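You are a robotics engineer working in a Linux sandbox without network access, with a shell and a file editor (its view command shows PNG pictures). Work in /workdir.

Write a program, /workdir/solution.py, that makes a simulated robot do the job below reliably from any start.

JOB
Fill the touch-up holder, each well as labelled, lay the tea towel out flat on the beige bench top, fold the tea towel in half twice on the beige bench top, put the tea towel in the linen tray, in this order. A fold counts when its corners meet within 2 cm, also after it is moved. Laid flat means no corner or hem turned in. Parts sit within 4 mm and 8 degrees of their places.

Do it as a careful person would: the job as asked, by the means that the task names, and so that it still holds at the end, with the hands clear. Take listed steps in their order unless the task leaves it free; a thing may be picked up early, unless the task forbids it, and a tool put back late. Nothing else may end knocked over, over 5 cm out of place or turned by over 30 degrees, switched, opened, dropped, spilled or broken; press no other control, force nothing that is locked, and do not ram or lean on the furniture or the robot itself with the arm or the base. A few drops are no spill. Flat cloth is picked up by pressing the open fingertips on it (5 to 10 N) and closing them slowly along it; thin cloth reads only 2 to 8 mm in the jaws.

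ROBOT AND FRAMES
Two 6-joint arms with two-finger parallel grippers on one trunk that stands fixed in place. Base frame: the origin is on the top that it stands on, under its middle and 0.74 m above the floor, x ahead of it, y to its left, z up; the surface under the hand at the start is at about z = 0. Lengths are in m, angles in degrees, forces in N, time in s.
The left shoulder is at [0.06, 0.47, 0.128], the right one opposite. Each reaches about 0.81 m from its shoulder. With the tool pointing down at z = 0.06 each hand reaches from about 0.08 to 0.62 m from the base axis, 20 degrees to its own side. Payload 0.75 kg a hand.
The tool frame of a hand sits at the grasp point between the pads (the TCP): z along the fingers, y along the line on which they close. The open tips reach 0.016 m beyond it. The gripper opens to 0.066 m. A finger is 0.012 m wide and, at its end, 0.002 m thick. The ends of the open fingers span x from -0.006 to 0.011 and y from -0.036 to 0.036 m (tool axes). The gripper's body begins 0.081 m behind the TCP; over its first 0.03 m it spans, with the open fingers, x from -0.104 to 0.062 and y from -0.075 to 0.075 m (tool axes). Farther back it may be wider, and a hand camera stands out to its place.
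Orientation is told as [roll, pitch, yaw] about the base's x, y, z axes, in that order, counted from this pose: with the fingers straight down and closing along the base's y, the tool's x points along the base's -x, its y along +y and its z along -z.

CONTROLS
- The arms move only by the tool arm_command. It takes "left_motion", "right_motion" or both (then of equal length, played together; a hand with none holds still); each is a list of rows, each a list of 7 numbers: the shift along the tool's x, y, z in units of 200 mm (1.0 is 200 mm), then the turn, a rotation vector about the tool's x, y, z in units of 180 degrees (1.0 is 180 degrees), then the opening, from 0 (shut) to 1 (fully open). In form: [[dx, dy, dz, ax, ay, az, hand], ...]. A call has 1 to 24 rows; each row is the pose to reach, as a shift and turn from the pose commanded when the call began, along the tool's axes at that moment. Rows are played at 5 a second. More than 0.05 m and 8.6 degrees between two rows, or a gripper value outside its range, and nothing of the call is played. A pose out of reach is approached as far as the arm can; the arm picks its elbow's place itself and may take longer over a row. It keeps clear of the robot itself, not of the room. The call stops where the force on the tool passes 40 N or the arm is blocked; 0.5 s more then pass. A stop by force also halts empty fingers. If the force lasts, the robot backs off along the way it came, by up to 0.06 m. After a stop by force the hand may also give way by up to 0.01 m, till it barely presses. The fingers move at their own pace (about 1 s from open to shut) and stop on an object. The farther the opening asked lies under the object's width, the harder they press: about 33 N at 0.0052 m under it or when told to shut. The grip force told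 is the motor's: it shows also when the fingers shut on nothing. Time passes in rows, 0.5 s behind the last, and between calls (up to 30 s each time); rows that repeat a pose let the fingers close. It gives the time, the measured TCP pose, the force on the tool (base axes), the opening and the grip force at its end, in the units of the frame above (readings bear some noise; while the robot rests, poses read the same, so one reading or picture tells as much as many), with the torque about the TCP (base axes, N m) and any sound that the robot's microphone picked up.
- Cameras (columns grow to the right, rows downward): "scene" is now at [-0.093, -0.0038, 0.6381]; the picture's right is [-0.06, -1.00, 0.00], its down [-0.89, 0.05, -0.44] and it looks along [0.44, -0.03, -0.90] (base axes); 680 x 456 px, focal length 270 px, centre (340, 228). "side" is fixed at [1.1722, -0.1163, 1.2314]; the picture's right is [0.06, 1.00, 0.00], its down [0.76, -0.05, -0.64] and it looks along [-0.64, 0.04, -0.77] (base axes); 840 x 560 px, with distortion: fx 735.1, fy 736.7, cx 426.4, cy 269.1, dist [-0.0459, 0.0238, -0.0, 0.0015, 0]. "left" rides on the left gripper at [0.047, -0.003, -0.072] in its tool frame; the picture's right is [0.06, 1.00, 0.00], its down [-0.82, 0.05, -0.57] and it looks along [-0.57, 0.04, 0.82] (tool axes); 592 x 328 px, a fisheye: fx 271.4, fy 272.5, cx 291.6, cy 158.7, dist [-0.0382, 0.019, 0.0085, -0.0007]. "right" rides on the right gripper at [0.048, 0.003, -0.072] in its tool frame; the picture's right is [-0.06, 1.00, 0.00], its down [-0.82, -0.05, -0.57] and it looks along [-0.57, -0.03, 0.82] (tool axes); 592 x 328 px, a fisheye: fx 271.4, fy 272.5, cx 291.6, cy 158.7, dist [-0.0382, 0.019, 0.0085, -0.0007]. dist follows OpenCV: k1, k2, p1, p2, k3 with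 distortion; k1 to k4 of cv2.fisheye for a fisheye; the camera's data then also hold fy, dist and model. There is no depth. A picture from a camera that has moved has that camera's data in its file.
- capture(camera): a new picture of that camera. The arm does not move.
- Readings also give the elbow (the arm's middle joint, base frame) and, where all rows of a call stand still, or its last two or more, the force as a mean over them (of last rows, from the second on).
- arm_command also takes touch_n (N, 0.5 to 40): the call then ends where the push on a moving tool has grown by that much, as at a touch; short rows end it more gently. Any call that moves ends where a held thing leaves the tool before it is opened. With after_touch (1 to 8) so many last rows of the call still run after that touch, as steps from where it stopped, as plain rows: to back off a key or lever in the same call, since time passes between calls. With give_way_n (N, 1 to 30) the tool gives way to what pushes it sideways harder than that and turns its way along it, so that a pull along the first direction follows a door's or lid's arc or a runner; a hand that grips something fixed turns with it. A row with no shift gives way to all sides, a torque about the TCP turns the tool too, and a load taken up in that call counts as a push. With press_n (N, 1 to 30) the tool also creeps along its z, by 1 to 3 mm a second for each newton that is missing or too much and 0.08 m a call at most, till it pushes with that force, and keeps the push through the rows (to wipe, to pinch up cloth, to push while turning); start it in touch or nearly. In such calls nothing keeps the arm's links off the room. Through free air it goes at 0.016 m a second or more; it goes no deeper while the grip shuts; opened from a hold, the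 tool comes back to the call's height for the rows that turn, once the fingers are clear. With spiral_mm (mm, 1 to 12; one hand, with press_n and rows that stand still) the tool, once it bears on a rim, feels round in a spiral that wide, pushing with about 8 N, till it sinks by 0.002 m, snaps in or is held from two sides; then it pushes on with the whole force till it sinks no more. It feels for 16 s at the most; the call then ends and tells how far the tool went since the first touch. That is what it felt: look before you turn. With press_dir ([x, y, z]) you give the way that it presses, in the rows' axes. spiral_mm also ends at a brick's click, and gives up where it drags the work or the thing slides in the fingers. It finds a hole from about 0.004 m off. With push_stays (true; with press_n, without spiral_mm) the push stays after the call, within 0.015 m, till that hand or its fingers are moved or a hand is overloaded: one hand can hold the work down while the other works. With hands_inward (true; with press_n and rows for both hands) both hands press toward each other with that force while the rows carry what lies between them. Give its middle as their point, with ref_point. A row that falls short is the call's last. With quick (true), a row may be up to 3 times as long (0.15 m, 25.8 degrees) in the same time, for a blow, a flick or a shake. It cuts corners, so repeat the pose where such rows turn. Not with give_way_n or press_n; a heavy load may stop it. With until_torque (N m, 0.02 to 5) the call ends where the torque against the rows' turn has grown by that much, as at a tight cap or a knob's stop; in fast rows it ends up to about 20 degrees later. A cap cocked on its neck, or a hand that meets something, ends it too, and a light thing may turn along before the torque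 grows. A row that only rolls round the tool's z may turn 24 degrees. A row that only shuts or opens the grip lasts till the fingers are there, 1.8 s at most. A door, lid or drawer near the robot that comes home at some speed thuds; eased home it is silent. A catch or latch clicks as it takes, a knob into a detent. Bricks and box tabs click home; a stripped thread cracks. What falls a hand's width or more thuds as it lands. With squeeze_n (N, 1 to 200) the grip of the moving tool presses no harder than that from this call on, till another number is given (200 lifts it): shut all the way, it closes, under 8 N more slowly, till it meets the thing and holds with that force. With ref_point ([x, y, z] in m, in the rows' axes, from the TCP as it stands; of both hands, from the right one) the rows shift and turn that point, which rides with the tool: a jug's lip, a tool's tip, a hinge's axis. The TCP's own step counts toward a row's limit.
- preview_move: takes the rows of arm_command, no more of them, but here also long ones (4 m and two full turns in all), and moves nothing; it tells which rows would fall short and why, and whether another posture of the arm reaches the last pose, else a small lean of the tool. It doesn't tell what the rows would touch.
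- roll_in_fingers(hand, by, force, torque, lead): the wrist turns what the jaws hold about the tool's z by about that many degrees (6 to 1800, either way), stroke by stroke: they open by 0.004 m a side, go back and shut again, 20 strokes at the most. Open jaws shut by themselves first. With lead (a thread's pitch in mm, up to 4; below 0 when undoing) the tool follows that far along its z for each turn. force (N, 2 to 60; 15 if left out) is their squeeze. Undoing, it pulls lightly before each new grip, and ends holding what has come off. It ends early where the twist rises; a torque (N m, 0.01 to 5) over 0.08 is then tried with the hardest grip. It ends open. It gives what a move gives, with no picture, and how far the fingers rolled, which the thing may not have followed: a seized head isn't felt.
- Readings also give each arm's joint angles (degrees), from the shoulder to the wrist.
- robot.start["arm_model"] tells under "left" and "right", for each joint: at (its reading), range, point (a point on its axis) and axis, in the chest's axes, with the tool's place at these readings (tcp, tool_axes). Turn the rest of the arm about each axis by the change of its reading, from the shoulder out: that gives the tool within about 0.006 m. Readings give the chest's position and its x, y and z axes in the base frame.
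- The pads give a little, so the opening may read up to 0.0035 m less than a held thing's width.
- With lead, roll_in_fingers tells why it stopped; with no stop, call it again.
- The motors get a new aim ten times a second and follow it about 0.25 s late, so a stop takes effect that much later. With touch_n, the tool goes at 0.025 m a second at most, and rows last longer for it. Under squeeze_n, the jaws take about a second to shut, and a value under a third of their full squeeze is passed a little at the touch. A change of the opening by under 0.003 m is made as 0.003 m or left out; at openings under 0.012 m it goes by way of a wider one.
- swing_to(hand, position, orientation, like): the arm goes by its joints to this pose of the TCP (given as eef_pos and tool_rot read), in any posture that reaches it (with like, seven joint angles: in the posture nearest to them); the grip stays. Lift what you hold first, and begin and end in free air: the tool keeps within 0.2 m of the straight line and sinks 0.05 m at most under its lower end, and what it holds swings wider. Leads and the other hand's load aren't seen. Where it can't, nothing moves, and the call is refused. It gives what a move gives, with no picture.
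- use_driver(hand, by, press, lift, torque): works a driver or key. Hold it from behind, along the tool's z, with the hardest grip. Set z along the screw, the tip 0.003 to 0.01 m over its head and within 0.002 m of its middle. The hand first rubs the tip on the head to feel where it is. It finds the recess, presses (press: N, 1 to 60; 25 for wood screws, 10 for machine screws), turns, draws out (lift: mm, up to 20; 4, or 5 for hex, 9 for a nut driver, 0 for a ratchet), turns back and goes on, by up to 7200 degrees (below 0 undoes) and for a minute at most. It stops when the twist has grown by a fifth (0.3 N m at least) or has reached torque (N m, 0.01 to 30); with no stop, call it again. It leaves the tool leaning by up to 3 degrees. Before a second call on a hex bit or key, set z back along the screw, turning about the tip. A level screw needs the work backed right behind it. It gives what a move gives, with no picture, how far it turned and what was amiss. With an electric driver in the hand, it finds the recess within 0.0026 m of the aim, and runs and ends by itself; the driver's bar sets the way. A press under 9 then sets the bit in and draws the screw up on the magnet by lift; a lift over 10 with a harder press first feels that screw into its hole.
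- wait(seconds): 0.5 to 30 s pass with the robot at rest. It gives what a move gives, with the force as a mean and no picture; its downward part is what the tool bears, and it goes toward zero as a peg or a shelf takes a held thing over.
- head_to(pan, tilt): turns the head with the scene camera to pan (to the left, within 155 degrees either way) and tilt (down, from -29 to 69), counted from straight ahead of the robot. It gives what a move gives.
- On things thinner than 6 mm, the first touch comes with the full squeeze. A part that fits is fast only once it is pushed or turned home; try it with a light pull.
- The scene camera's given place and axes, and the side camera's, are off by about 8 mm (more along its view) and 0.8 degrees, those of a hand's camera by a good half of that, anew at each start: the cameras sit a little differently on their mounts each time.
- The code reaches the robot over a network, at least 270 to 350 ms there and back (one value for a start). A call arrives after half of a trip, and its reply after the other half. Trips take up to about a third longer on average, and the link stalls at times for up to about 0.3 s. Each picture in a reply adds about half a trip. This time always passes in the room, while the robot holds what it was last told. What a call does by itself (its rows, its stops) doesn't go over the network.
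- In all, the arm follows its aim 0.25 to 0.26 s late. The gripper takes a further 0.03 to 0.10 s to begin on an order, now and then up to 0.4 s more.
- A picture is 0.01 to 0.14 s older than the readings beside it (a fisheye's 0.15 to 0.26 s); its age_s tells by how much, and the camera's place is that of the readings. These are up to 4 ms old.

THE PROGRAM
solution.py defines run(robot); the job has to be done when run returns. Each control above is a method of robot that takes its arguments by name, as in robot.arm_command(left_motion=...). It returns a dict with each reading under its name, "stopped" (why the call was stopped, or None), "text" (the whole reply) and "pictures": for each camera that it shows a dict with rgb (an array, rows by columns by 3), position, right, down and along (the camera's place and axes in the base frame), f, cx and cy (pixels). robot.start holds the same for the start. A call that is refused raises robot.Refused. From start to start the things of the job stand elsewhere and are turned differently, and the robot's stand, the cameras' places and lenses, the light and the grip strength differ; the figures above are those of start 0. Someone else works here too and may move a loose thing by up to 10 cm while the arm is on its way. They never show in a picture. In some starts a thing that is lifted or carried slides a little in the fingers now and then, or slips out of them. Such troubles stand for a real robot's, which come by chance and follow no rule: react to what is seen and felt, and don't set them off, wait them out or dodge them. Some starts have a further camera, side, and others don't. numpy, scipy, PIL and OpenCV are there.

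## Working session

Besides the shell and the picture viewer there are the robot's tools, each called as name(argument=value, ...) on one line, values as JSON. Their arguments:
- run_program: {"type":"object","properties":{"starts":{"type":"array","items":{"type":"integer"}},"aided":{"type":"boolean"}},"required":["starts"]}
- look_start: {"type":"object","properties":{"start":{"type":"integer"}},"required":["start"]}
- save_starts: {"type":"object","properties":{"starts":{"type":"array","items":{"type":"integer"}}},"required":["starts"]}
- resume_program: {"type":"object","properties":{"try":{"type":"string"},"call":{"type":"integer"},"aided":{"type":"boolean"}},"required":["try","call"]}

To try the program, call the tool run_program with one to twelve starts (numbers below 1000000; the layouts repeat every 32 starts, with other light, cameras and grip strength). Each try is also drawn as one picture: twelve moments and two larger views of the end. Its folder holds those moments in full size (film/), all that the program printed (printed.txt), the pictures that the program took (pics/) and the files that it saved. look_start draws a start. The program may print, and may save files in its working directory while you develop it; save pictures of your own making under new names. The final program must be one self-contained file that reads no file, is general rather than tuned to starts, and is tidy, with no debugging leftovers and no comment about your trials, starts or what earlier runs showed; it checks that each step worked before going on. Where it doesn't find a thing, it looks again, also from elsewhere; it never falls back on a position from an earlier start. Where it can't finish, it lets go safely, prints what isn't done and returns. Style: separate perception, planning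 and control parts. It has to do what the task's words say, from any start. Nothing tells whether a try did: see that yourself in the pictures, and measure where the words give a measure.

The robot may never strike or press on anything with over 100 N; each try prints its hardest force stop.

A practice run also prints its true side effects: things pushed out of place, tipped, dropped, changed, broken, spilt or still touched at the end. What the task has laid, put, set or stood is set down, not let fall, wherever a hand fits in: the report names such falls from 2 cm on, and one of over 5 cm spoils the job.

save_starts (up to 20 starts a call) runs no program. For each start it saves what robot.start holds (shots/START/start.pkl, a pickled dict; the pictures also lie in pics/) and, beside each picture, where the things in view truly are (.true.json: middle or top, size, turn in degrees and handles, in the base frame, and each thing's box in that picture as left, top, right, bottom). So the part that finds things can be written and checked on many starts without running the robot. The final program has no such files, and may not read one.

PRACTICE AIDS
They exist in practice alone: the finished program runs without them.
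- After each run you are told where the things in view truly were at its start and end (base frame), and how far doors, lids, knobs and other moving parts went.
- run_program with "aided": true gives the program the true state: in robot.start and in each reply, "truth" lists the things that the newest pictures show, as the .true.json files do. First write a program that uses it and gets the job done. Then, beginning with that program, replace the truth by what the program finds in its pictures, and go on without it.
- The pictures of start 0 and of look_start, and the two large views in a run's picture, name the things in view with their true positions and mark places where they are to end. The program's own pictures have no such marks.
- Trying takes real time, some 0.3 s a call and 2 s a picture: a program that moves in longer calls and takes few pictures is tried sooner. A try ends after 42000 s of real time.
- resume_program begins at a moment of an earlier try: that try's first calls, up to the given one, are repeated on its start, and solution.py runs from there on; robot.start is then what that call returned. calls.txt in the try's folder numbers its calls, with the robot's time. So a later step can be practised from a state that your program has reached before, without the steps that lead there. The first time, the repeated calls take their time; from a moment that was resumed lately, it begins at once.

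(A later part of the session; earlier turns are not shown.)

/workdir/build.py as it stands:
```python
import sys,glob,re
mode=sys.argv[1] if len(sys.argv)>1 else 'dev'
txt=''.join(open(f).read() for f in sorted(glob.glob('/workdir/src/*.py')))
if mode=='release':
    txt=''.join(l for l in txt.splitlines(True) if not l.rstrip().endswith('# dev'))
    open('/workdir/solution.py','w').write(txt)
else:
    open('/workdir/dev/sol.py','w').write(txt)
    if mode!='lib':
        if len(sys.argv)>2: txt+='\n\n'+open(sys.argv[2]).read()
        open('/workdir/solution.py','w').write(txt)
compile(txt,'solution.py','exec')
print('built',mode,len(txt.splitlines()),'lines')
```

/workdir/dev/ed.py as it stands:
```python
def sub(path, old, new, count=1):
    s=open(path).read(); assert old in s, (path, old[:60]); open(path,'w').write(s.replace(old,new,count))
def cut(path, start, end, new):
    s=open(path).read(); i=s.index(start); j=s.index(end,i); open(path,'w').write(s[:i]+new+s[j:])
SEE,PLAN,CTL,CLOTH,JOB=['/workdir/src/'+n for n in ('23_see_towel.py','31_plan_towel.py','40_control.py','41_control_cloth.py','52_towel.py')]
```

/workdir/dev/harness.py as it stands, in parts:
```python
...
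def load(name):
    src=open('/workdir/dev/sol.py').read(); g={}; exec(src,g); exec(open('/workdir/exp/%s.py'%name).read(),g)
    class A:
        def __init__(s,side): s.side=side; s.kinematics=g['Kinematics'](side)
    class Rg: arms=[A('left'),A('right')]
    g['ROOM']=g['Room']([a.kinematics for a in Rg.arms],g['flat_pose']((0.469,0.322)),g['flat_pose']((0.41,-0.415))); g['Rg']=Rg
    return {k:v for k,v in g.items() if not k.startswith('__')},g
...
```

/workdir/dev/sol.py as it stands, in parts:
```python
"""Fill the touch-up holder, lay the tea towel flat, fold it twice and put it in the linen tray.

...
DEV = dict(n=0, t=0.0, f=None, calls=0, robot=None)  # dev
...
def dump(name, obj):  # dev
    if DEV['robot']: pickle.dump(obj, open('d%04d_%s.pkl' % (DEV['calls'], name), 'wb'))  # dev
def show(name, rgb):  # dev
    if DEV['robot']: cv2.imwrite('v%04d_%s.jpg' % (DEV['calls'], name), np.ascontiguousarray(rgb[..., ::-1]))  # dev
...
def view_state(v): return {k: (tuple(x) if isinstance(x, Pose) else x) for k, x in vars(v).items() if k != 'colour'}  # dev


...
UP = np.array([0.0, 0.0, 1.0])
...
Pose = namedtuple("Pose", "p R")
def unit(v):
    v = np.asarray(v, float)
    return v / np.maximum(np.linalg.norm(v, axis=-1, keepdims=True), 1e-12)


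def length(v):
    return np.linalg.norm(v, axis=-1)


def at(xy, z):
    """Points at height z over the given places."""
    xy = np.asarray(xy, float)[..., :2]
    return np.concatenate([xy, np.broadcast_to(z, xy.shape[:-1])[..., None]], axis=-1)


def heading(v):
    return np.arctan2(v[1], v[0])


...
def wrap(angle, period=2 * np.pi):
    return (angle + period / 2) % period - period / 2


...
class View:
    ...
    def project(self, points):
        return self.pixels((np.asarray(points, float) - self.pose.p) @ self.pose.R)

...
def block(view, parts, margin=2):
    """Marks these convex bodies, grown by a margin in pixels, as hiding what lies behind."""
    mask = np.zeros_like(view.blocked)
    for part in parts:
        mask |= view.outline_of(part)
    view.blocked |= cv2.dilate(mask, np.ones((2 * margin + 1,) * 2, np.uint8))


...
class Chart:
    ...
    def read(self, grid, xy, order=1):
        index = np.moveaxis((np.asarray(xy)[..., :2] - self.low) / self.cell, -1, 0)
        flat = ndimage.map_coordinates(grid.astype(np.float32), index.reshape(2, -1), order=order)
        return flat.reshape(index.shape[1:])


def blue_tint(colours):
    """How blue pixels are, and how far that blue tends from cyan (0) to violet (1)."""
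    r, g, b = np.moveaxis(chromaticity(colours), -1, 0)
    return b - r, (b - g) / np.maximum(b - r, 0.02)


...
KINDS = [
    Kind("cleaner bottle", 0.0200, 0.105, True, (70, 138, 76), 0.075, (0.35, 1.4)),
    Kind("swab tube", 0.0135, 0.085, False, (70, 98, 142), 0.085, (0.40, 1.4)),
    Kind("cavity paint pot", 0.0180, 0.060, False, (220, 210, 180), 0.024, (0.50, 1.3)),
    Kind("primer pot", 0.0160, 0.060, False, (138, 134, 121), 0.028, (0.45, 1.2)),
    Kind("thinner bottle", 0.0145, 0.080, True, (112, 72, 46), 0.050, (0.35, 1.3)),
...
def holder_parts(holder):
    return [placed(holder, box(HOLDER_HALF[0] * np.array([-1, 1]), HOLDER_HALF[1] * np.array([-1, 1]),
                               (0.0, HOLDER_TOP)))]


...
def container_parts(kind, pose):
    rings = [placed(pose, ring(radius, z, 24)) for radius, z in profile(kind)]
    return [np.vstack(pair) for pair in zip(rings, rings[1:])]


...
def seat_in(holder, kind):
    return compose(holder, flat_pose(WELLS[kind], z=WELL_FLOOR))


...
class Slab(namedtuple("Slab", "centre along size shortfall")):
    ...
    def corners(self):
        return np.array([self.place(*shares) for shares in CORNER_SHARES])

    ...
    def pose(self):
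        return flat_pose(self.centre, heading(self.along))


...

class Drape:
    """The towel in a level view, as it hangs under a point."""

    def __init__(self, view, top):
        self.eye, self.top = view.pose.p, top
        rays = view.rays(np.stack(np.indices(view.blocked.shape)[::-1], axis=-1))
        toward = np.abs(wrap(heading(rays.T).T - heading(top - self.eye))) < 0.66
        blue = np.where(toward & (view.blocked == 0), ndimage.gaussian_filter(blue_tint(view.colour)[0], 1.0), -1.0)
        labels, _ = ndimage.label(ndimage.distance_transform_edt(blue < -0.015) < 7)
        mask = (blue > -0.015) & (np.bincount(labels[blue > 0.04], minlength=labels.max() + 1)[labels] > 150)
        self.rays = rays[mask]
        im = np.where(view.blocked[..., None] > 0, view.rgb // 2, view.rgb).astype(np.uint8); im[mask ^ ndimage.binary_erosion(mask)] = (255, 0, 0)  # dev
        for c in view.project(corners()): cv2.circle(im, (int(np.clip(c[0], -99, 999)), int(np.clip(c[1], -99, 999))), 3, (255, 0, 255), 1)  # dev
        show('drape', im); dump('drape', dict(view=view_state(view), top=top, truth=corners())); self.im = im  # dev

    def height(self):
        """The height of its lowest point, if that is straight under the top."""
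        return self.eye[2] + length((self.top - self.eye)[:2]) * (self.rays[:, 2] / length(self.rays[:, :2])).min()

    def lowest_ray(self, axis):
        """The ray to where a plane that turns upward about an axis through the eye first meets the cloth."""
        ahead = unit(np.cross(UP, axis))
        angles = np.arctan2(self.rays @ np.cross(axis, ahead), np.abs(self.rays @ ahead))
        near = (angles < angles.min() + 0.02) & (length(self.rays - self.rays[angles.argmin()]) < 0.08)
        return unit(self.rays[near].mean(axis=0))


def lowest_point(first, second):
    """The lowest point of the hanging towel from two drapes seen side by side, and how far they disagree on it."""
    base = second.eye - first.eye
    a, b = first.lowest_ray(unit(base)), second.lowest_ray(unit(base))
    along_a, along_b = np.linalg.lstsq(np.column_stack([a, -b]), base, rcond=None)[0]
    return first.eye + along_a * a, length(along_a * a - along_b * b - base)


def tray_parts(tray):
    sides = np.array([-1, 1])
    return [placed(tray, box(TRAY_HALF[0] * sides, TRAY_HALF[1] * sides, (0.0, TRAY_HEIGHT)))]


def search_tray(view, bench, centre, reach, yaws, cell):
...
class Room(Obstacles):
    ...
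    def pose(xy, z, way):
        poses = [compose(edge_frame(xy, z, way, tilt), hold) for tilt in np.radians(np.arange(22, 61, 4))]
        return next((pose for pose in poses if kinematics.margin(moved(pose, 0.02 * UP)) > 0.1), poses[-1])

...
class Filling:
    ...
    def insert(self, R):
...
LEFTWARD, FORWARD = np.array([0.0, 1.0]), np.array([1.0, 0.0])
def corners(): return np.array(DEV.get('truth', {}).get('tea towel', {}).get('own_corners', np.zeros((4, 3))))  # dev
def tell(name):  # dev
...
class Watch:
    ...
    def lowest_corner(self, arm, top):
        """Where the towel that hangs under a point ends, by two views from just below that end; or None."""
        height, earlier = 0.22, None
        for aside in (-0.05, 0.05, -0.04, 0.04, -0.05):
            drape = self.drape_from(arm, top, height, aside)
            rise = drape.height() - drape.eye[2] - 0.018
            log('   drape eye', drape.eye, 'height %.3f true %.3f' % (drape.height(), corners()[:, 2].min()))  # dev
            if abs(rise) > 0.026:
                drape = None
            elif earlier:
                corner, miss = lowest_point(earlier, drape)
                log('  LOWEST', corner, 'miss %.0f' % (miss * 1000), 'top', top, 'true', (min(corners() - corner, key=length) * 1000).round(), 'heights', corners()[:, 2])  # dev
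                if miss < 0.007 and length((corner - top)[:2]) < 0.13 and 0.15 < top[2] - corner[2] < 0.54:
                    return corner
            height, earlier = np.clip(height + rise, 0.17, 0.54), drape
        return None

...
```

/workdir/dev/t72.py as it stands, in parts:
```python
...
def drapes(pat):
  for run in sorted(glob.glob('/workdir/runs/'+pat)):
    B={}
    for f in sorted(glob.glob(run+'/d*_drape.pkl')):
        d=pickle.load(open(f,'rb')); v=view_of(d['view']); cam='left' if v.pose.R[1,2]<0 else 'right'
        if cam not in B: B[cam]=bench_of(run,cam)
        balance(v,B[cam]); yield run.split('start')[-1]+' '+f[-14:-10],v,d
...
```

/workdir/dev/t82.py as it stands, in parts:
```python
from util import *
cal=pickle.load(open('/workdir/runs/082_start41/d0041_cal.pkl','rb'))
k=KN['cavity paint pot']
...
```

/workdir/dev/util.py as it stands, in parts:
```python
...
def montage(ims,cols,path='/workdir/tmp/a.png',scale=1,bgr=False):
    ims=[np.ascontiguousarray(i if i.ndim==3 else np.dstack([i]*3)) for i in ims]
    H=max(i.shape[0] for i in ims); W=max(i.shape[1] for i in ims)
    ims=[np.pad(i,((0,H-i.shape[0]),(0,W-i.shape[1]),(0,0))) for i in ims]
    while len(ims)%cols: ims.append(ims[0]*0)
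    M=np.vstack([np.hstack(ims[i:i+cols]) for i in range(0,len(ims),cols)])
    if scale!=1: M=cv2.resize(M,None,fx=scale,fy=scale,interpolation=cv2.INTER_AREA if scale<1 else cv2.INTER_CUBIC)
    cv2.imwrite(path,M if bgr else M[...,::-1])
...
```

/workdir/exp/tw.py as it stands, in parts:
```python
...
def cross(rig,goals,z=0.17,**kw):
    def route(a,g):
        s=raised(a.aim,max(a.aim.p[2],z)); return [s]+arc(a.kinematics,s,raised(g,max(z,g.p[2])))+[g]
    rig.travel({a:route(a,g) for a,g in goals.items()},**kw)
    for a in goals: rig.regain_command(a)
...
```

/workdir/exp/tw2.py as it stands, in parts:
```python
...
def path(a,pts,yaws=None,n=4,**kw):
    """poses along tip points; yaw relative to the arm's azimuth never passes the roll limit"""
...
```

View /workdir/tmp/a.png

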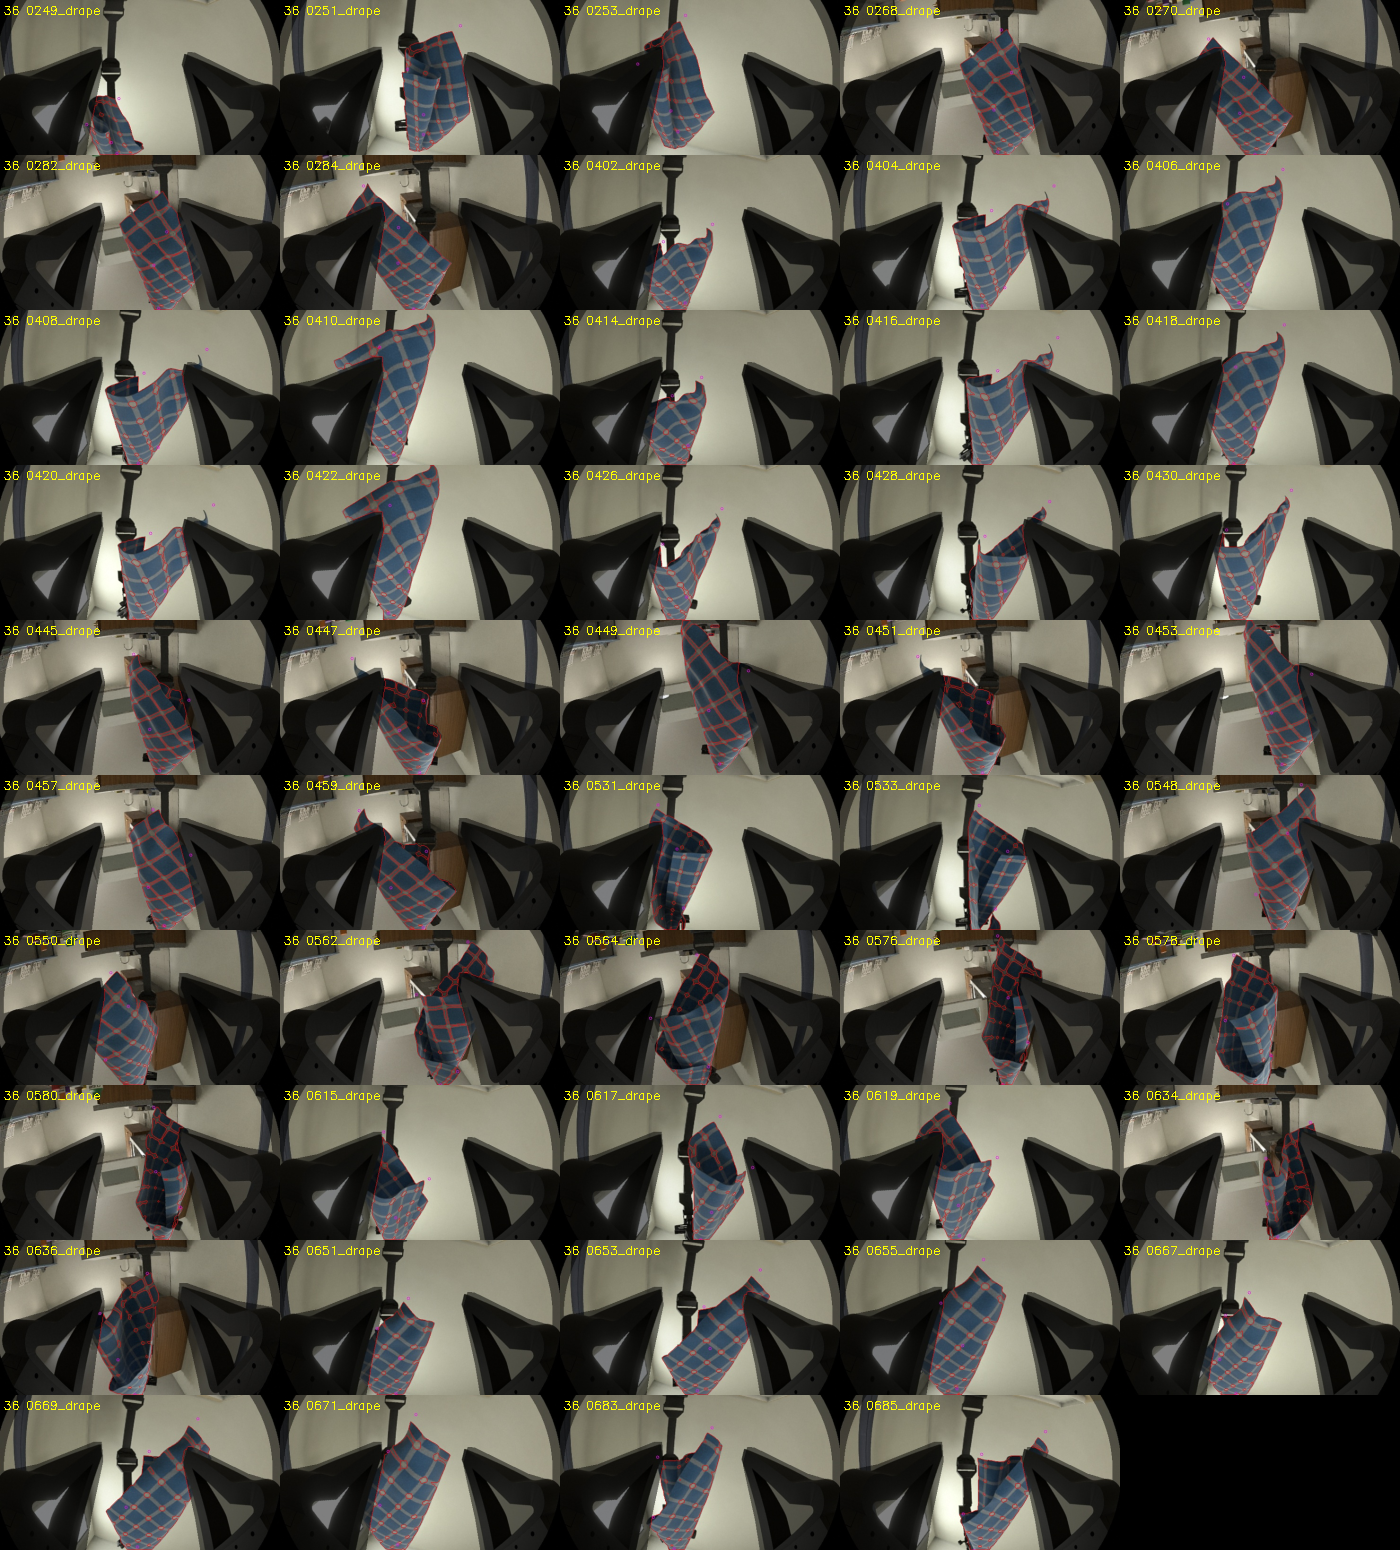

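```bash
cd /workdir; python3 - <<'E'
import sys; sys.path.insert(0,'dev')
from ed import *
cut(SEE,'class Drape:','def tray_parts','''class Drape:
    """The towel in a level view, as it hangs under a point."""

    def __init__(self, view, top):
        self.eye, self.top = view.pose.p, top
        rays = view.rays(np.stack(np.indices(view.blocked.shape)[::-1], axis=-1))
        toward = np.abs(wrap(heading(rays.T).T - heading(top - self.eye))) < 0.7
        blue, violet = blue_tint(ndimage.gaussian_filter(view.colour, (1, 1, 0)))
        blue[~toward | (view.blocked > 0)] = -1.0
        cyan = ndimage.binary_opening((blue > 0.04) & (violet < 0.51))
        mask = (blue > -0.015) & (ndimage.distance_transform_edt(~cyan) < 14)
        labels, _ = ndimage.label(ndimage.distance_transform_edt(~mask) < 7)
        sizes = np.bincount(labels[cyan], minlength=labels.max() + 1)[labels]
        mask &= (sizes > 12) & (ndimage.distance_transform_edt(sizes < max(sizes.max(), 300)) < 50)
        self.rays = rays[mask]
        im = np.where(view.blocked[..., None] > 0, view.rgb // 2, view.rgb).astype(np.uint8); im[mask ^ ndimage.binary_erosion(mask)] = (255, 0, 0)  # dev
        for c in view.project(corners()): cv2.circle(im, (int(np.clip(c[0], -99, 999)), int(np.clip(c[1], -99, 999))), 3, (255, 0, 255), 1)  # dev
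        show('drape', im); dump('drape', dict(view=view_state(view), top=top, truth=corners())); self.im = im; self.view = view  # dev

    def over_eye(self):
        """How much higher than the camera its lowest point is, if that is straight under the top."""
        return length((self.top - self.eye)[:2]) * (self.rays[:, 2] / length(self.rays[:, :2])).min()

    def lowest_rays(self, axis, above):
        """Rays to where a plane that turns upward about an axis first meets the cloth, and to its middle further up."""
        ahead = unit(np.cross(UP, axis))
        angles = np.arctan2(self.rays @ np.cross(axis, ahead), np.abs(self.rays @ ahead))
        angles, aside = angles - angles.min(), length(self.rays - self.rays[angles.argmin()])
        tip = unit(self.rays[(angles < 0.02) & (aside < 0.08)].mean(axis=0))
        section = self.rays[(np.abs(angles - above) < 0.025) & (aside < 2 * above)]
        ends = section[[(section @ axis).argmin(), (section @ axis).argmax()]] if len(section) else [tip + above * UP]
        return tip, unit(np.mean(ends, axis=0))


Dangle = namedtuple("Dangle", "tip upward doubt")


def lowest_corner(first, second):
    """The hanging towel's lowest corner from two drapes seen side by side; doubt is how far they disagree on it."""
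    base = second.eye - first.eye
    points, doubts = [], []
    for a, b in zip(first.lowest_rays(unit(base), 0.1), second.lowest_rays(unit(base), 0.1)):
        along_a, along_b = np.linalg.lstsq(np.column_stack([a, -b]), base, rcond=None)[0]
        points.append((first.eye + along_a * a + second.eye + along_b * b) / 2)
        doubts.append(length(along_a * a - along_b * b - base))
    slant = (points[1] - points[0])[:2]
    return Dangle(points[0], unit(at(unit(slant) * min(length(slant), 0.025), 0.022)), doubts[0])


''')
E
python3 build.py lib; cat > dev/t83.py <<'E'
from t72 import *
prev=None; ims=[]; rows=[]
cals={}
for n,v,d in drapes('082*'):
    run='/workdir/runs/082_start'+n.split()[0]
    if run not in cals: cals[run]=Pose(*pickle.load(open(glob.glob(run+'/d*_cal.pkl')[0],'rb'))['holder'])
    h=cals[run]; block(v,holder_parts(h),margin=4); block(v,[p for k in KINDS for p in container_parts(k,seat_in(h,k))],margin=8)
    DEV['truth']={'tea towel':{'own_corners':d['truth']}}
    dr=Drape(v,d['top']); low=d['truth'][d['truth'][:,2].argmin()]
    if not len(dr.rays): print(n,'none',low); continue
    e=dr.over_eye()-(low[2]-dr.eye[2])
    if abs(e)>0.025 and low[2]-dr.eye[2]<0.06 or e<-0.04:
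        print(n,'HEIGHT seen %.0f true %.0f'%(dr.over_eye()*1000,(low[2]-dr.eye[2])*1000)); im=cv2.resize(dr.im,(350,194)); cv2.putText(im,n,(3,14),0,0.5,(255,255,0),1); ims.append(im)
    if prev and length(prev[0].top-dr.top)<0.002 and length((prev[0].eye-dr.eye)[:2])>0.07 and int(n[-4:])-prev[2]==2 and max(dr.over_eye(),prev[0].over_eye())<0.035 and min(dr.over_eye(),prev[0].over_eye())>-0.035:
        c=lowest_corner(prev[0],dr); print(n,'L' if v.pose.R[1,2]<0 else 'R','err',((c.tip-low)*1000).round(),'miss %.0f'%(c.doubt*1000),'up',c.upward.round(2),'to axis',unit(dr.top-low).round(2))
    prev=(dr,low,int(n[-4:]))
if ims: montage(ims[:24],4)
E
cd dev; python3 t83.py
```

```text
built lib 3123 lines
32 0242 L err [-2. -3. -1.] miss 1 up [-0.32 -0.22  0.92] to axis [-0.07 -0.17  0.98]
32 0257 HEIGHT seen 34 true -0
32 0259 R err [11. -2. 31.] miss 15 up [ 0.51 -0.55  0.66] to axis [0.14 0.04 0.99]
32 0261 HEIGHT seen 19 true -7
32 0261 R err [11. -8. 28.] miss 9 up [ 0.49 -0.57  0.66] to axis [0.15 0.02 0.99]
32 0263 R err [ 14. -12.  26.] miss 13 up [ 0.5  -0.56  0.66] to axis [0.15 0.03 0.99]
32 0265 HEIGHT seen 32 true -5
32 0265 R err [ 25. -28.  30.] miss 23 up [ 0.53 -0.53  0.66] to axis [0.15 0.02 0.99]
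32 0269 HEIGHT seen 27 true -4
32 0271 R err [ 13. -12.  29.] miss 16 up [ 0.52 -0.55  0.66] to axis [0.13 0.03 0.99]
32 0273 R err [ 7.  0. 23.] miss 7 up [ 0.51 -0.55  0.66] to axis [0.13 0.03 0.99]
32 0275 R err [ 9. -5. 20.] miss 13 up [ 0.52 -0.5   0.69] to axis [0.13 0.03 0.99]
32 0277 HEIGHT seen 29 true -1
32 0277 R err [ 17. -19.  25.] miss 21 up [ 0.52 -0.54  0.66] to axis [0.13 0.03 0.99]
32 0283 R err [-1.  3.  5.] miss 1 up [0.39 0.4  0.83] to axis [0.11 0.08 0.99]
32 0285 R err [-10.  10.   5.] miss 3 up [0.4  0.45 0.8 ] to axis [0.09 0.09 0.99]
32 0318 HEIGHT seen 68 true 30
32 0322 R err [-1. -2.  2.] miss 3 up [0.22 0.58 0.78] to axis [0.03 0.15 0.99]
32 0324 R err [-1. -3.  2.] miss 1 up [0.21 0.68 0.71] to axis [0.03 0.15 0.99]
32 0414 L err [ -3. -17.  10.] miss 18 up [ 0.43 -0.31  0.85] to axis [ 0.13 -0.06  0.99]
32 0416 L err [ -2. -12.  13.] miss 10 up [ 0.59 -0.11  0.8 ] to axis [ 0.13 -0.06  0.99]
32 0418 L err [ -1. -11.  12.] miss 9 up [ 0.6  -0.11  0.79] to axis [ 0.13 -0.06  0.99]
32 0426 L err [-1. -2.  0.] miss 2 up [-0.11 -0.41  0.9 ] to axis [ 0.13 -0.09  0.99]
32 0443 R err [-3. -7.  2.] miss 0 up [0.06 0.31 0.95] to axis [-0.11  0.1   0.99]
32 0445 R err [ 4. 16.  6.] miss 4 up [-0.05 -0.31  0.95] to axis [-0.1   0.1   0.99]
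32 0455 HEIGHT seen 73 true 25
32 0459 HEIGHT seen 67 true 20
32 0469 R err [-10.   7.  15.] miss 2 up [-0.14 -0.66  0.74] to axis [-0.18 -0.04  0.98]
32 0471 R err [-8.  8. 11.] miss 8 up [-0.11 -0.57  0.81] to axis [-0.18 -0.04  0.98]
32 0473 R err [-7.  4. 12.] miss 10 up [-0.09 -0.5   0.86] to axis [-0.18 -0.04  0.98]
32 0500 R err [-1. -7.  2.] miss 3 up [-0.02 -0.26  0.96] to axis [ 0.1  -0.01  1.  ]
32 0517 L err [-4.  9. -1.] miss 0 up [-0.34 -0.67  0.66] to axis [-0.13 -0.04  0.99]
32 0519 L err [ 0.  1. -0.] miss 0 up [-0.08  0.33  0.94] to axis [-0.12 -0.04  0.99]
32 0521 L err [ 0. -3. -1.] miss 1 up [-0.21 -0.72  0.66] to axis [-0.12 -0.04  0.99]
32 0523 L err [-1. -1. -1.] miss 0 up [-0.27 -0.7   0.66] to axis [-0.12 -0.04  0.99]
32 0568 L err [ -8. -29.   4.] miss 1 up [-0.46 -0.57  0.68] to axis [0.08 0.05 1.  ]
32 0584 L err [-4. -6.  1.] miss 2 up [-0.4   0.09  0.91] to axis [0.07 0.07 1.  ]
32 0603 R err [ 9. 55. 14.] miss 5 up [-0.14 -0.74  0.66] to axis [-0.11  0.07  0.99]
32 0605 R err [ 8. 58. 14.] miss 5 up [-0.11 -0.74  0.66] to axis [-0.11  0.07  0.99]
32 0607 R err [ -3. -11.  -1.] miss 6 up [0.09 0.69 0.72] to axis [-0.11  0.07  0.99]
32 0613 HEIGHT seen 74 true 22
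32 0617 HEIGHT seen 69 true 16
32 0623 HEIGHT seen 62 true 29
32 0625 HEIGHT seen 68 true 21
32 0627 HEIGHT seen -6 true -34
32 0629 HEIGHT seen 65 true 21
33 0256 L err [-8.  5.  1.] miss 1 up [-0.35 -0.03  0.94] to axis [-0.07 -0.04  1.  ]
33 0290 R err [-4. -5.  5.] miss 0 up [-0.62  0.07  0.78] to axis [-0.15 -0.06  0.99]
34 0248 HEIGHT seen 32 true 3
34 0250 L err [-11.   4.  16.] miss 29 up [-0.27 -0.05  0.96] to axis [-0.05 -0.06  1.  ]
34 0252 HEIGHT seen 53 true 24
34 0262 L err [-0. 10.  5.] miss 3 up [-0.16  0.41  0.9 ] to axis [-0.05 -0.08  1.  ]
34 0279 R err [-6.  0.  3.] miss 2 up [0.   0.36 0.93] to axis [-0.15  0.09  0.98]
34 0285 R err [-3.  9.  4.] miss 2 up [-0.12  0.33  0.94] to axis [-0.15  0.09  0.99]
36 0253 L err [-15.  -8.  14.] miss 2 up [-0.33 -0.46  0.82] to axis [-0.08 -0.08  0.99]
36 0270 R err [-7. -9.  0.] miss 0 up [0.17 0.45 0.88] to axis [-0.08  0.11  0.99]
36 0406 L err [-6.  2. 19.] miss 9 up [-0.28 -0.7   0.66] to axis [-0.18 -0.07  0.98]
36 0408 HEIGHT seen 59 true 11
36 0418 L err [-6. -5. 19.] miss 10 up [-0.28 -0.69  0.67] to axis [-0.17 -0.09  0.98]
36 0420 HEIGHT seen 33 true 8
36 0420 L err [-7.  5. 18.] miss 8 up [-0.13  0.36  0.92] to axis [-0.18 -0.09  0.98]
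36 0430 L err [ -7. -22.  19.] miss 0 up [-0.21 -0.12  0.97] to axis [-0.19  0.04  0.98]
36 0447 HEIGHT seen 45 true 19
36 0451 R err [-2. -0. 15.] miss 3 up [-0.35  0.44  0.83] to axis [-0.16  0.05  0.99]
36 0453 R err [-3. -6. 12.] miss 6 up [-0.26  0.56  0.79] to axis [-0.16  0.05  0.99]
36 0533 L err [-15. -25.  18.] miss 4 up [0.69 0.04 0.72] to axis [0.14 0.09 0.99]
36 0564 R err [  6. -56.  -0.] miss 5 up [-0.07 -0.01  1.  ] to axis [ 0.12 -0.08  0.99]
36 0578 R err [-6. -8.  4.] miss 0 up [-0.4   0.26  0.88] to axis [ 0.02 -0.11  0.99]
36 0580 R err [ -4. -11.   2.] miss 1 up [-0.49 -0.18  0.85] to axis [ 0.02 -0.11  0.99]
36 0619 L err [-11.  -9.  14.] miss 2 up [-0.04  0.14  0.99] to axis [ 0.03 -0.01  1.  ]
36 0655 L err [-8. -4. 14.] miss 2 up [0.35 0.07 0.94] to axis [-0.11 -0.07  0.99]
36 0667 HEIGHT seen 78 true 50
36 0671 L err [ -8. -10.  14.] miss 2 up [0.24 0.04 0.97] to axis [-0.09 -0.09  0.99]
37 0277 L err [-3.  6.  6.] miss 0 up [-0.13 -0.39  0.91] to axis [-0.22  0.12  0.97]
37 0294 R err [-6.  7.  6.] miss 6 up [ 0.07 -0.15  0.99] to axis [-0.14  0.09  0.99]
37 0840 L err [-8.  3.  8.] miss 2 up [-0.48  0.53  0.7 ] to axis [-0.07  0.12  0.99]
37 0859 R err [-5.  2.  4.] miss 3 up [-0.01  0.52  0.85] to axis [0.05 0.15 0.99]
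37 0861 R err [-4.  1.  3.] miss 3 up [-0.07  0.75  0.66] to axis [0.05 0.15 0.99]
38 0240 HEIGHT seen 36 true 11
38 0261 R err [ 6. -6. -2.] miss 6 up [ 0.29 -0.25  0.93] to axis [-0.07  0.13  0.99]
38 0273 R err [5. 2. 4.] miss 0 up [0.14 0.5  0.86] to axis [-0.1   0.11  0.99]
38 0290 L err [ 6. 13.  0.] miss 0 up [-0.2  -0.22  0.95] to axis [ 0.01 -0.14  0.99]
38 0304 L err [ 6. -2.  3.] miss 1 up [-0.33  0.01  0.94] to axis [ 0.01 -0.17  0.99]
39 0251 L err [-4. -1.  2.] miss 2 up [-0.38  0.14  0.91] to axis [-0.09 -0.04  0.99]
39 0266 HEIGHT seen 46 true 10
39 0268 HEIGHT seen 108 true 29
39 0307 L err [-5. -1.  4.] miss 0 up [-0.3  -0.44  0.85] to axis [-0.19 -0.13  0.97]
39 0309 HEIGHT seen 53 true 18
39 0328 R err [-2.  6.  4.] miss 0 up [0.2  0.53 0.82] to axis [-0.12  0.09  0.99]
39 0347 L err [ -6. -13.   8.] miss 11 up [-0.2   0.29  0.94] to axis [-0.12 -0.13  0.99]
40 0241 L err [ 5. -0.  3.] miss 1 up [ 0.22 -0.49  0.85] to axis [ 0.06 -0.07  1.  ]
40 0257 L err [ 4. -1.  5.] miss 1 up [ 0.3  -0.    0.96] to axis [-0.04 -0.02  1.  ]
40 0276 R err [ 5.  7. -1.] miss 7 up [-0.09 -0.67  0.73] to axis [-0.03  0.11  0.99]
40 0288 R err [ 2. 14.  1.] miss 6 up [-0.06 -0.71  0.7 ] to axis [-0.03  0.11  0.99]
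40 0304 R err [ 1. -2.  1.] miss 4 up [-0.13 -0.44  0.89] to axis [-0.05  0.09  0.99]
40 0323 L err [4. 2. 3.] miss 1 up [ 0.14 -0.39  0.91] to axis [-0.01 -0.13  0.99]
40 0359 HEIGHT seen 132 true 56
40 0365 L err [4. 7. 9.] miss 11 up [-0.02 -0.75  0.66] to axis [-0.   -0.17  0.99]
40 0367 HEIGHT seen 36 true 10
40 0371 HEIGHT seen 101 true 48
40 0379 L err [4. 5. 7.] miss 8 up [ 0.07 -0.53  0.84] to axis [-0.02 -0.14  0.99]
40 0383 HEIGHT seen 111 true 40
40 0387 L err [-4. -7. 14.] miss 17 up [0.43 0.62 0.66] to axis [ 0.07 -0.11  0.99]
43 0258 L err [3. 5. 1.] miss 0 up [ 0.3  -0.22  0.93] to axis [-0.02 -0.03  1.  ]
43 0275 R err [ 2. -5.  6.] miss 4 up [ 0.26 -0.07  0.96] to axis [0.   0.01 1.  ]
43 0287 R err [ 1. -4.  7.] miss 3 up [-0.05  0.19  0.98] to axis [ 0.01 -0.01  1.  ]
43 0299 R err [ 1. -2.  6.] miss 2 up [ 0.02 -0.45  0.89] to axis [0.03 0.   1.  ]
43 0331 R err [ 3.  3. 15.] miss 20 up [-0.27  0.7   0.66] to axis [0.12 0.08 0.99]
43 0333 R err [ 9. -4. 14.] miss 18 up [-0.27  0.7   0.66] to axis [0.13 0.08 0.99]
43 0335 HEIGHT seen 37 true 7
43 0358 HEIGHT seen 143 true 50
43 0362 HEIGHT seen 22 true -8
43 0364 L err [ 0. -6. 15.] miss 22 up [0.21 0.27 0.94] to axis [ 0.05 -0.15  0.99]
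43 0379 HEIGHT seen 69 true 39
43 0383 R err [ 4. -3.  4.] miss 1 up [-0.22 -0.18  0.96] to axis [0.   0.16 0.99]
52 0248 L err [ 3. -5.  7.] miss 3 up [0.28 0.15 0.95] to axis [ 0.02 -0.07  1.  ]
52 0263 HEIGHT seen 50 true 10
52 0271 HEIGHT seen 45 true 15
52 0277 R err [-2.  7.  8.] miss 10 up [-0.36  0.66  0.66] to axis [0.16 0.05 0.99]
52 0283 R err [ 6. -5.  5.] miss 6 up [-0.33  0.16  0.93] to axis [0.16 0.06 0.99]
54 0246 L err [1. 6. 6.] miss 1 up [-0.41 -0.16  0.9 ] to axis [-0.1   0.01  1.  ]
54 0265 R err [10. -5.  3.] miss 1 up [0.22 0.26 0.94] to axis [-0.02  0.12  0.99]
54 0281 R err [ 3.  5. 10.] miss 11 up [ 0.28 -0.59  0.75] to axis [-0.1   0.08  0.99]
54 0300 L err [ 2. -1.  5.] miss 0 up [-0.15 -0.43  0.89] to axis [ 0.04 -0.16  0.99]
```

View /workdir/tmp/a.png

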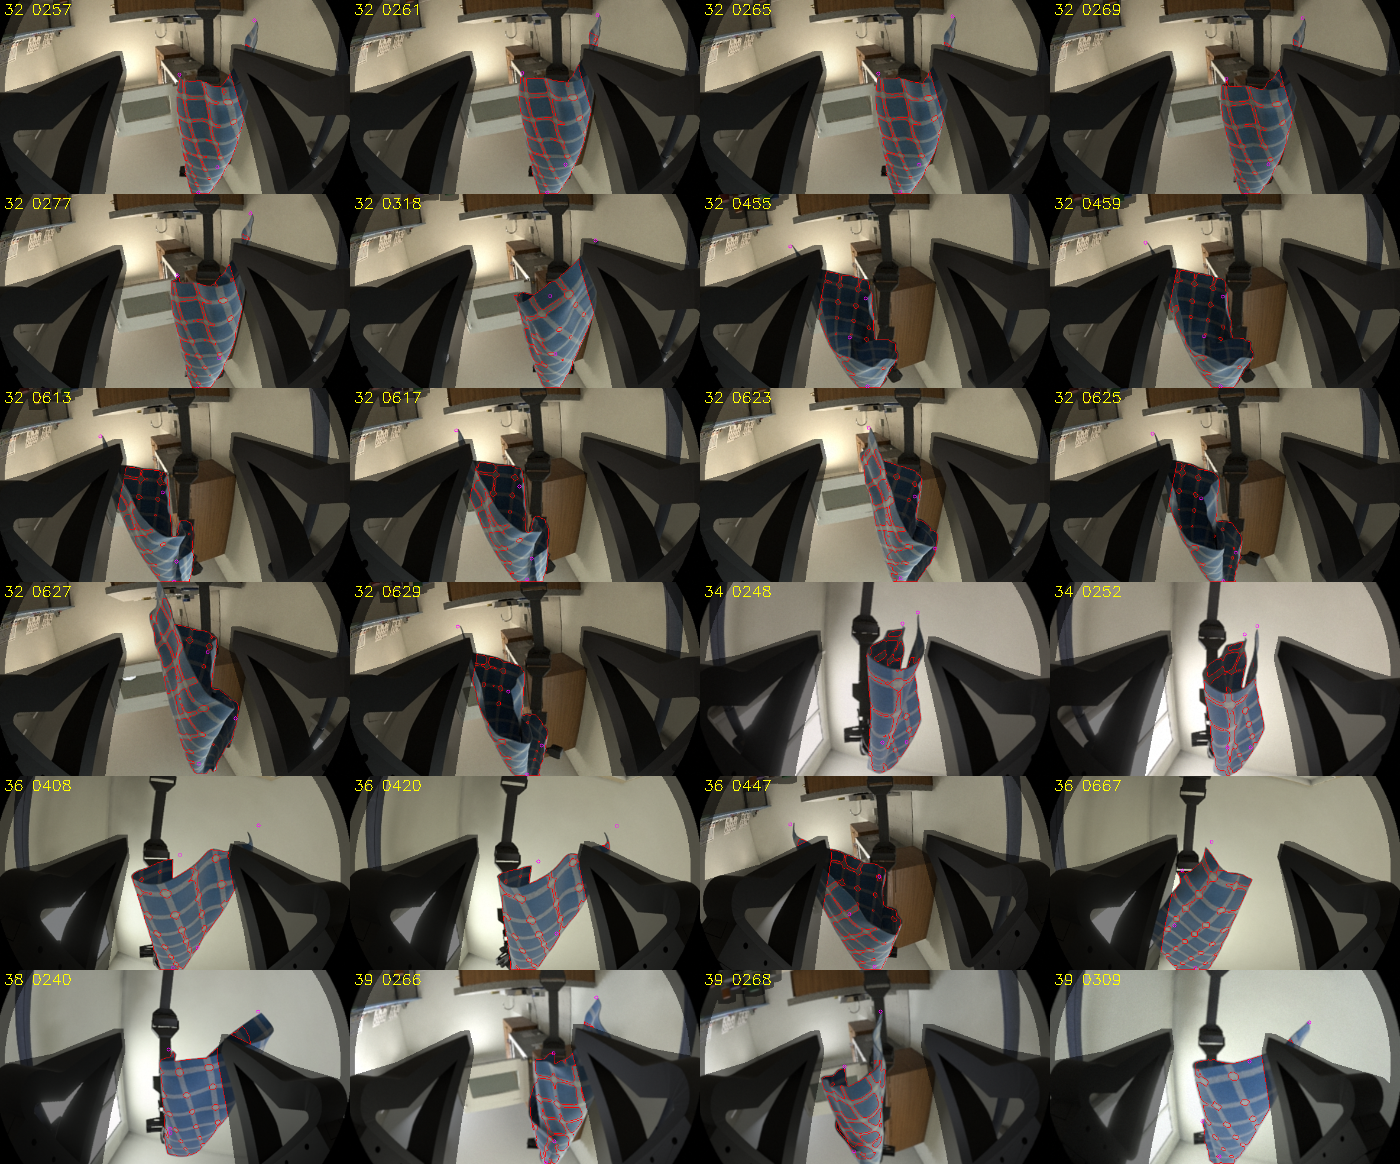

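```bash
cd /workdir; python3 - <<'E'
import sys; sys.path.insert(0,'dev')
from ed import *
cut(SEE,'        cyan = ndimage.binary_opening((blue > 0.04)','        self.rays = rays[mask]','''        cyan = (blue > 0.03) & (violet < 0.51)
        mask = (blue > -0.015) & (ndimage.distance_transform_edt(~cyan) < 28)
        labels, _ = ndimage.label(ndimage.distance_transform_edt(~mask) < 7)
        sizes = np.bincount(labels[cyan], minlength=labels.max() + 1)[labels]
        mask &= (sizes > 8) & (ndimage.distance_transform_edt(sizes < max(sizes.max(), 300)) < 100)
''')
cut(SEE,'    def lowest_rays(self, axis, above):','def tray_parts','''    def fan(self, axes):
        """For each ray to the cloth: how far the plane through it and the first axis is raised, and its slope in it."""
        aside, ahead, up = (self.rays @ axes).T
        return np.arctan2(up, ahead), aside / np.hypot(up, ahead)


Dangle = namedtuple("Dangle", "tip middle doubt")


def lowest_corner(first, second):
    """The hanging towel's lowest tip and its middle a bite further up, from two drapes seen side by side.

    Its doubt is how far the two disagree on the tip's height.
    """
    def middle_slope(rises, slopes, rise):
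        rise, lowest = max(rise, rises.min() + 0.01), slopes[rises.argmin()]
        cut = slopes[(np.abs(rises - rise) < 0.015) & (np.abs(slopes - lowest) < 0.05 + 1.5 * (rise - rises.min()))]
        return (cut.min() + cut.max()) / 2 if len(cut) else lowest

    def point_at(rise):
        a, b = (middle_slope(*fan, rise) for fan in fans)
        return first.eye + axes @ [a, np.cos(rise), np.sin(rise)] * length(base) / max(a - b, 0.01)

    base, toward = second.eye - first.eye, first.top - first.eye
    ahead = unit(np.cross(UP, base) * (np.cross(UP, base) @ toward))
    axes = np.column_stack([unit(base), ahead, unit(UP - unit(base) * unit(base)[2])])
    fans = first.fan(axes), second.fan(axes)
    lowest, doubted = sorted(rises.min() for rises, _ in fans)
    tip = point_at(lowest)
    distance = np.clip((tip - first.eye) @ ahead, 0.12, 0.32)
    middle = point_at(lowest + 0.023 / distance)
    slant = (middle - tip)[:2]
    return Dangle(tip, tip + at(unit(slant) * min(length(slant), 0.025), 0.023), (doubted - lowest) * distance)


''')
s=open('dev/t83.py').read()
s=s.replace("print(n,'L' if v.pose.R[1,2]<0 else 'R','err',((c.tip-low)*1000).round(),'miss %.0f'%(c.doubt*1000),'up',c.upward.round(2),'to axis',unit(dr.top-low).round(2))",
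 "rows.append([*(c.tip-low),c.doubt]); (length(c.tip-low)>0.02 or c.doubt>0.008) and print(n,'err',((c.tip-low)*1000).round(),'miss %.0f'%(c.doubt*1000),'mid',((c.middle-low)*1000).round())")
s+="print(len(rows))\n"
open('dev/t83.py','w').write(s)
E
python3 build.py lib; cd dev; python3 t83.py
```

```text
built lib 3132 lines
32 0259 err [-4. -1.  4.] miss 19 mid [11. -6. 27.]
32 0261 err [ 0. -7.  5.] miss 17 mid [ 18. -15.  28.]
32 0263 err [ 1. -6.  5.] miss 12 mid [ 19. -15.  28.]
32 0265 err [  5. -10.   6.] miss 10 mid [ 20. -16.  29.]
32 0271 err [  3. -11.   4.] miss 14 mid [ 16. -13.  27.]
32 0273 err [ 4. -9.  7.] miss 12 mid [ 17. -12.  30.]
32 0318 HEIGHT seen 68 true 30
32 0322 err [-22.  21.   2.] miss 4 mid [ 3. 14. 25.]
32 0414 err [ -5. -17.  -2.] miss 17 mid [12. -0. 21.]
32 0416 err [ -3. -12.   0.] miss 15 mid [14.  2. 23.]
32 0418 err [ -2. -10.  -0.] miss 14 mid [15.  3. 23.]
32 0455 HEIGHT seen 73 true 25
32 0459 HEIGHT seen 67 true 20
32 0568 err [-10. -28.  -0.] miss 1 mid [-21. -38.  23.]
32 0603 err [13. 49.  8.] miss 7 mid [-2. 65. 31.]
32 0605 err [11. 55.  9.] miss 5 mid [-3. 76. 32.]
32 0607 err [ -3. -19. -15.] miss 14 mid [-1.  2.  8.]
32 0613 HEIGHT seen 74 true 22
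32 0617 HEIGHT seen 69 true 16
32 0625 HEIGHT seen 68 true 21
32 0629 HEIGHT seen 65 true 21
33 0288 HEIGHT seen -23 true 22
33 0290 err [  22. -134.  -37.] miss 38 mid [  18. -132.  -14.]
34 0248 HEIGHT seen 29 true 3
34 0250 err [ 9. 31.  4.] miss 16 mid [-2. 17. 27.]
34 0252 HEIGHT seen 53 true 24
36 0253 err [-16. -11.  10.] miss 2 mid [-24. -22.  33.]
36 0406 err [-5. -4. 12.] miss 9 mid [-15.  -1.  35.]
36 0418 err [ -6. -12.  13.] miss 10 mid [-14.  -8.  36.]
36 0420 HEIGHT seen 33 true 8
36 0430 err [ -6. -22.  16.] miss 0 mid [-11. -25.  39.]
36 0533 err [-15. -29.  13.] miss 4 mid [ -4. -36.  36.]
36 0564 err [  7. -54.  -5.] miss 5 mid [  6. -55.  18.]
36 0667 HEIGHT seen 78 true 50
38 0259 HEIGHT seen -23 true 13
38 0261 err [ 39. -90. -23.] miss 20 mid [ 38. -90.  -0.]
39 0268 HEIGHT seen 78 true 29
40 0288 err [ 3. 28. -3.] miss 6 mid [ 0.  3. 20.]
40 0359 HEIGHT seen 132 true 56
40 0365 err [2. 3. 2.] miss 11 mid [ 6.  3. 25.]
40 0367 HEIGHT seen 36 true 10
40 0371 HEIGHT seen 101 true 48
40 0387 err [-9. -6.  5.] miss 16 mid [ 7. 13. 28.]
43 0331 err [-3. 15.  4.] miss 20 mid [-9. 21. 27.]
43 0333 err [1. 8. 4.] miss 18 mid [-5. 18. 27.]
43 0335 HEIGHT seen 37 true 7
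43 0343 err [-48. 312. -44.] miss 55 mid [-55. 336. -21.]
43 0358 HEIGHT seen 143 true 50
43 0379 HEIGHT seen 69 true 39
52 0265 err [ 11. -24.  -4.] miss 6 mid [  6. -29.  19.]
98
```

```bash
cd /workdir; cat > dev/t84.py <<'E'
from t72 import *
want=sys.argv[1:]; ims=[]
for n,v,d in drapes('082*'):
    if n.replace(' ',':') not in want: continue
    run='/workdir/runs/082_start'+n.split()[0]
    h=Pose(*pickle.load(open(glob.glob(run+'/d*_cal.pkl')[0],'rb'))['holder']); block(v,holder_parts(h),margin=4); block(v,[p for k in KINDS for p in container_parts(k,seat_in(h,k))],margin=8)
    DEV['truth']={'tea towel':{'own_corners':d['truth']}}
    dr=Drape(v,d['top']); im=cv2.resize(dr.im,(464,257)); cv2.putText(im,n,(3,14),0,0.5,(255,255,0),1); ims.append(im)
montage(ims,3)
E
cd dev; python3 t84.py 33:0288 38:0259 43:0341 43:0343 32:0601 32:0603 36:0562 36:0564 32:0320 32:0322 32:0566 32:0568 && echo ok
```

```text
ok
```

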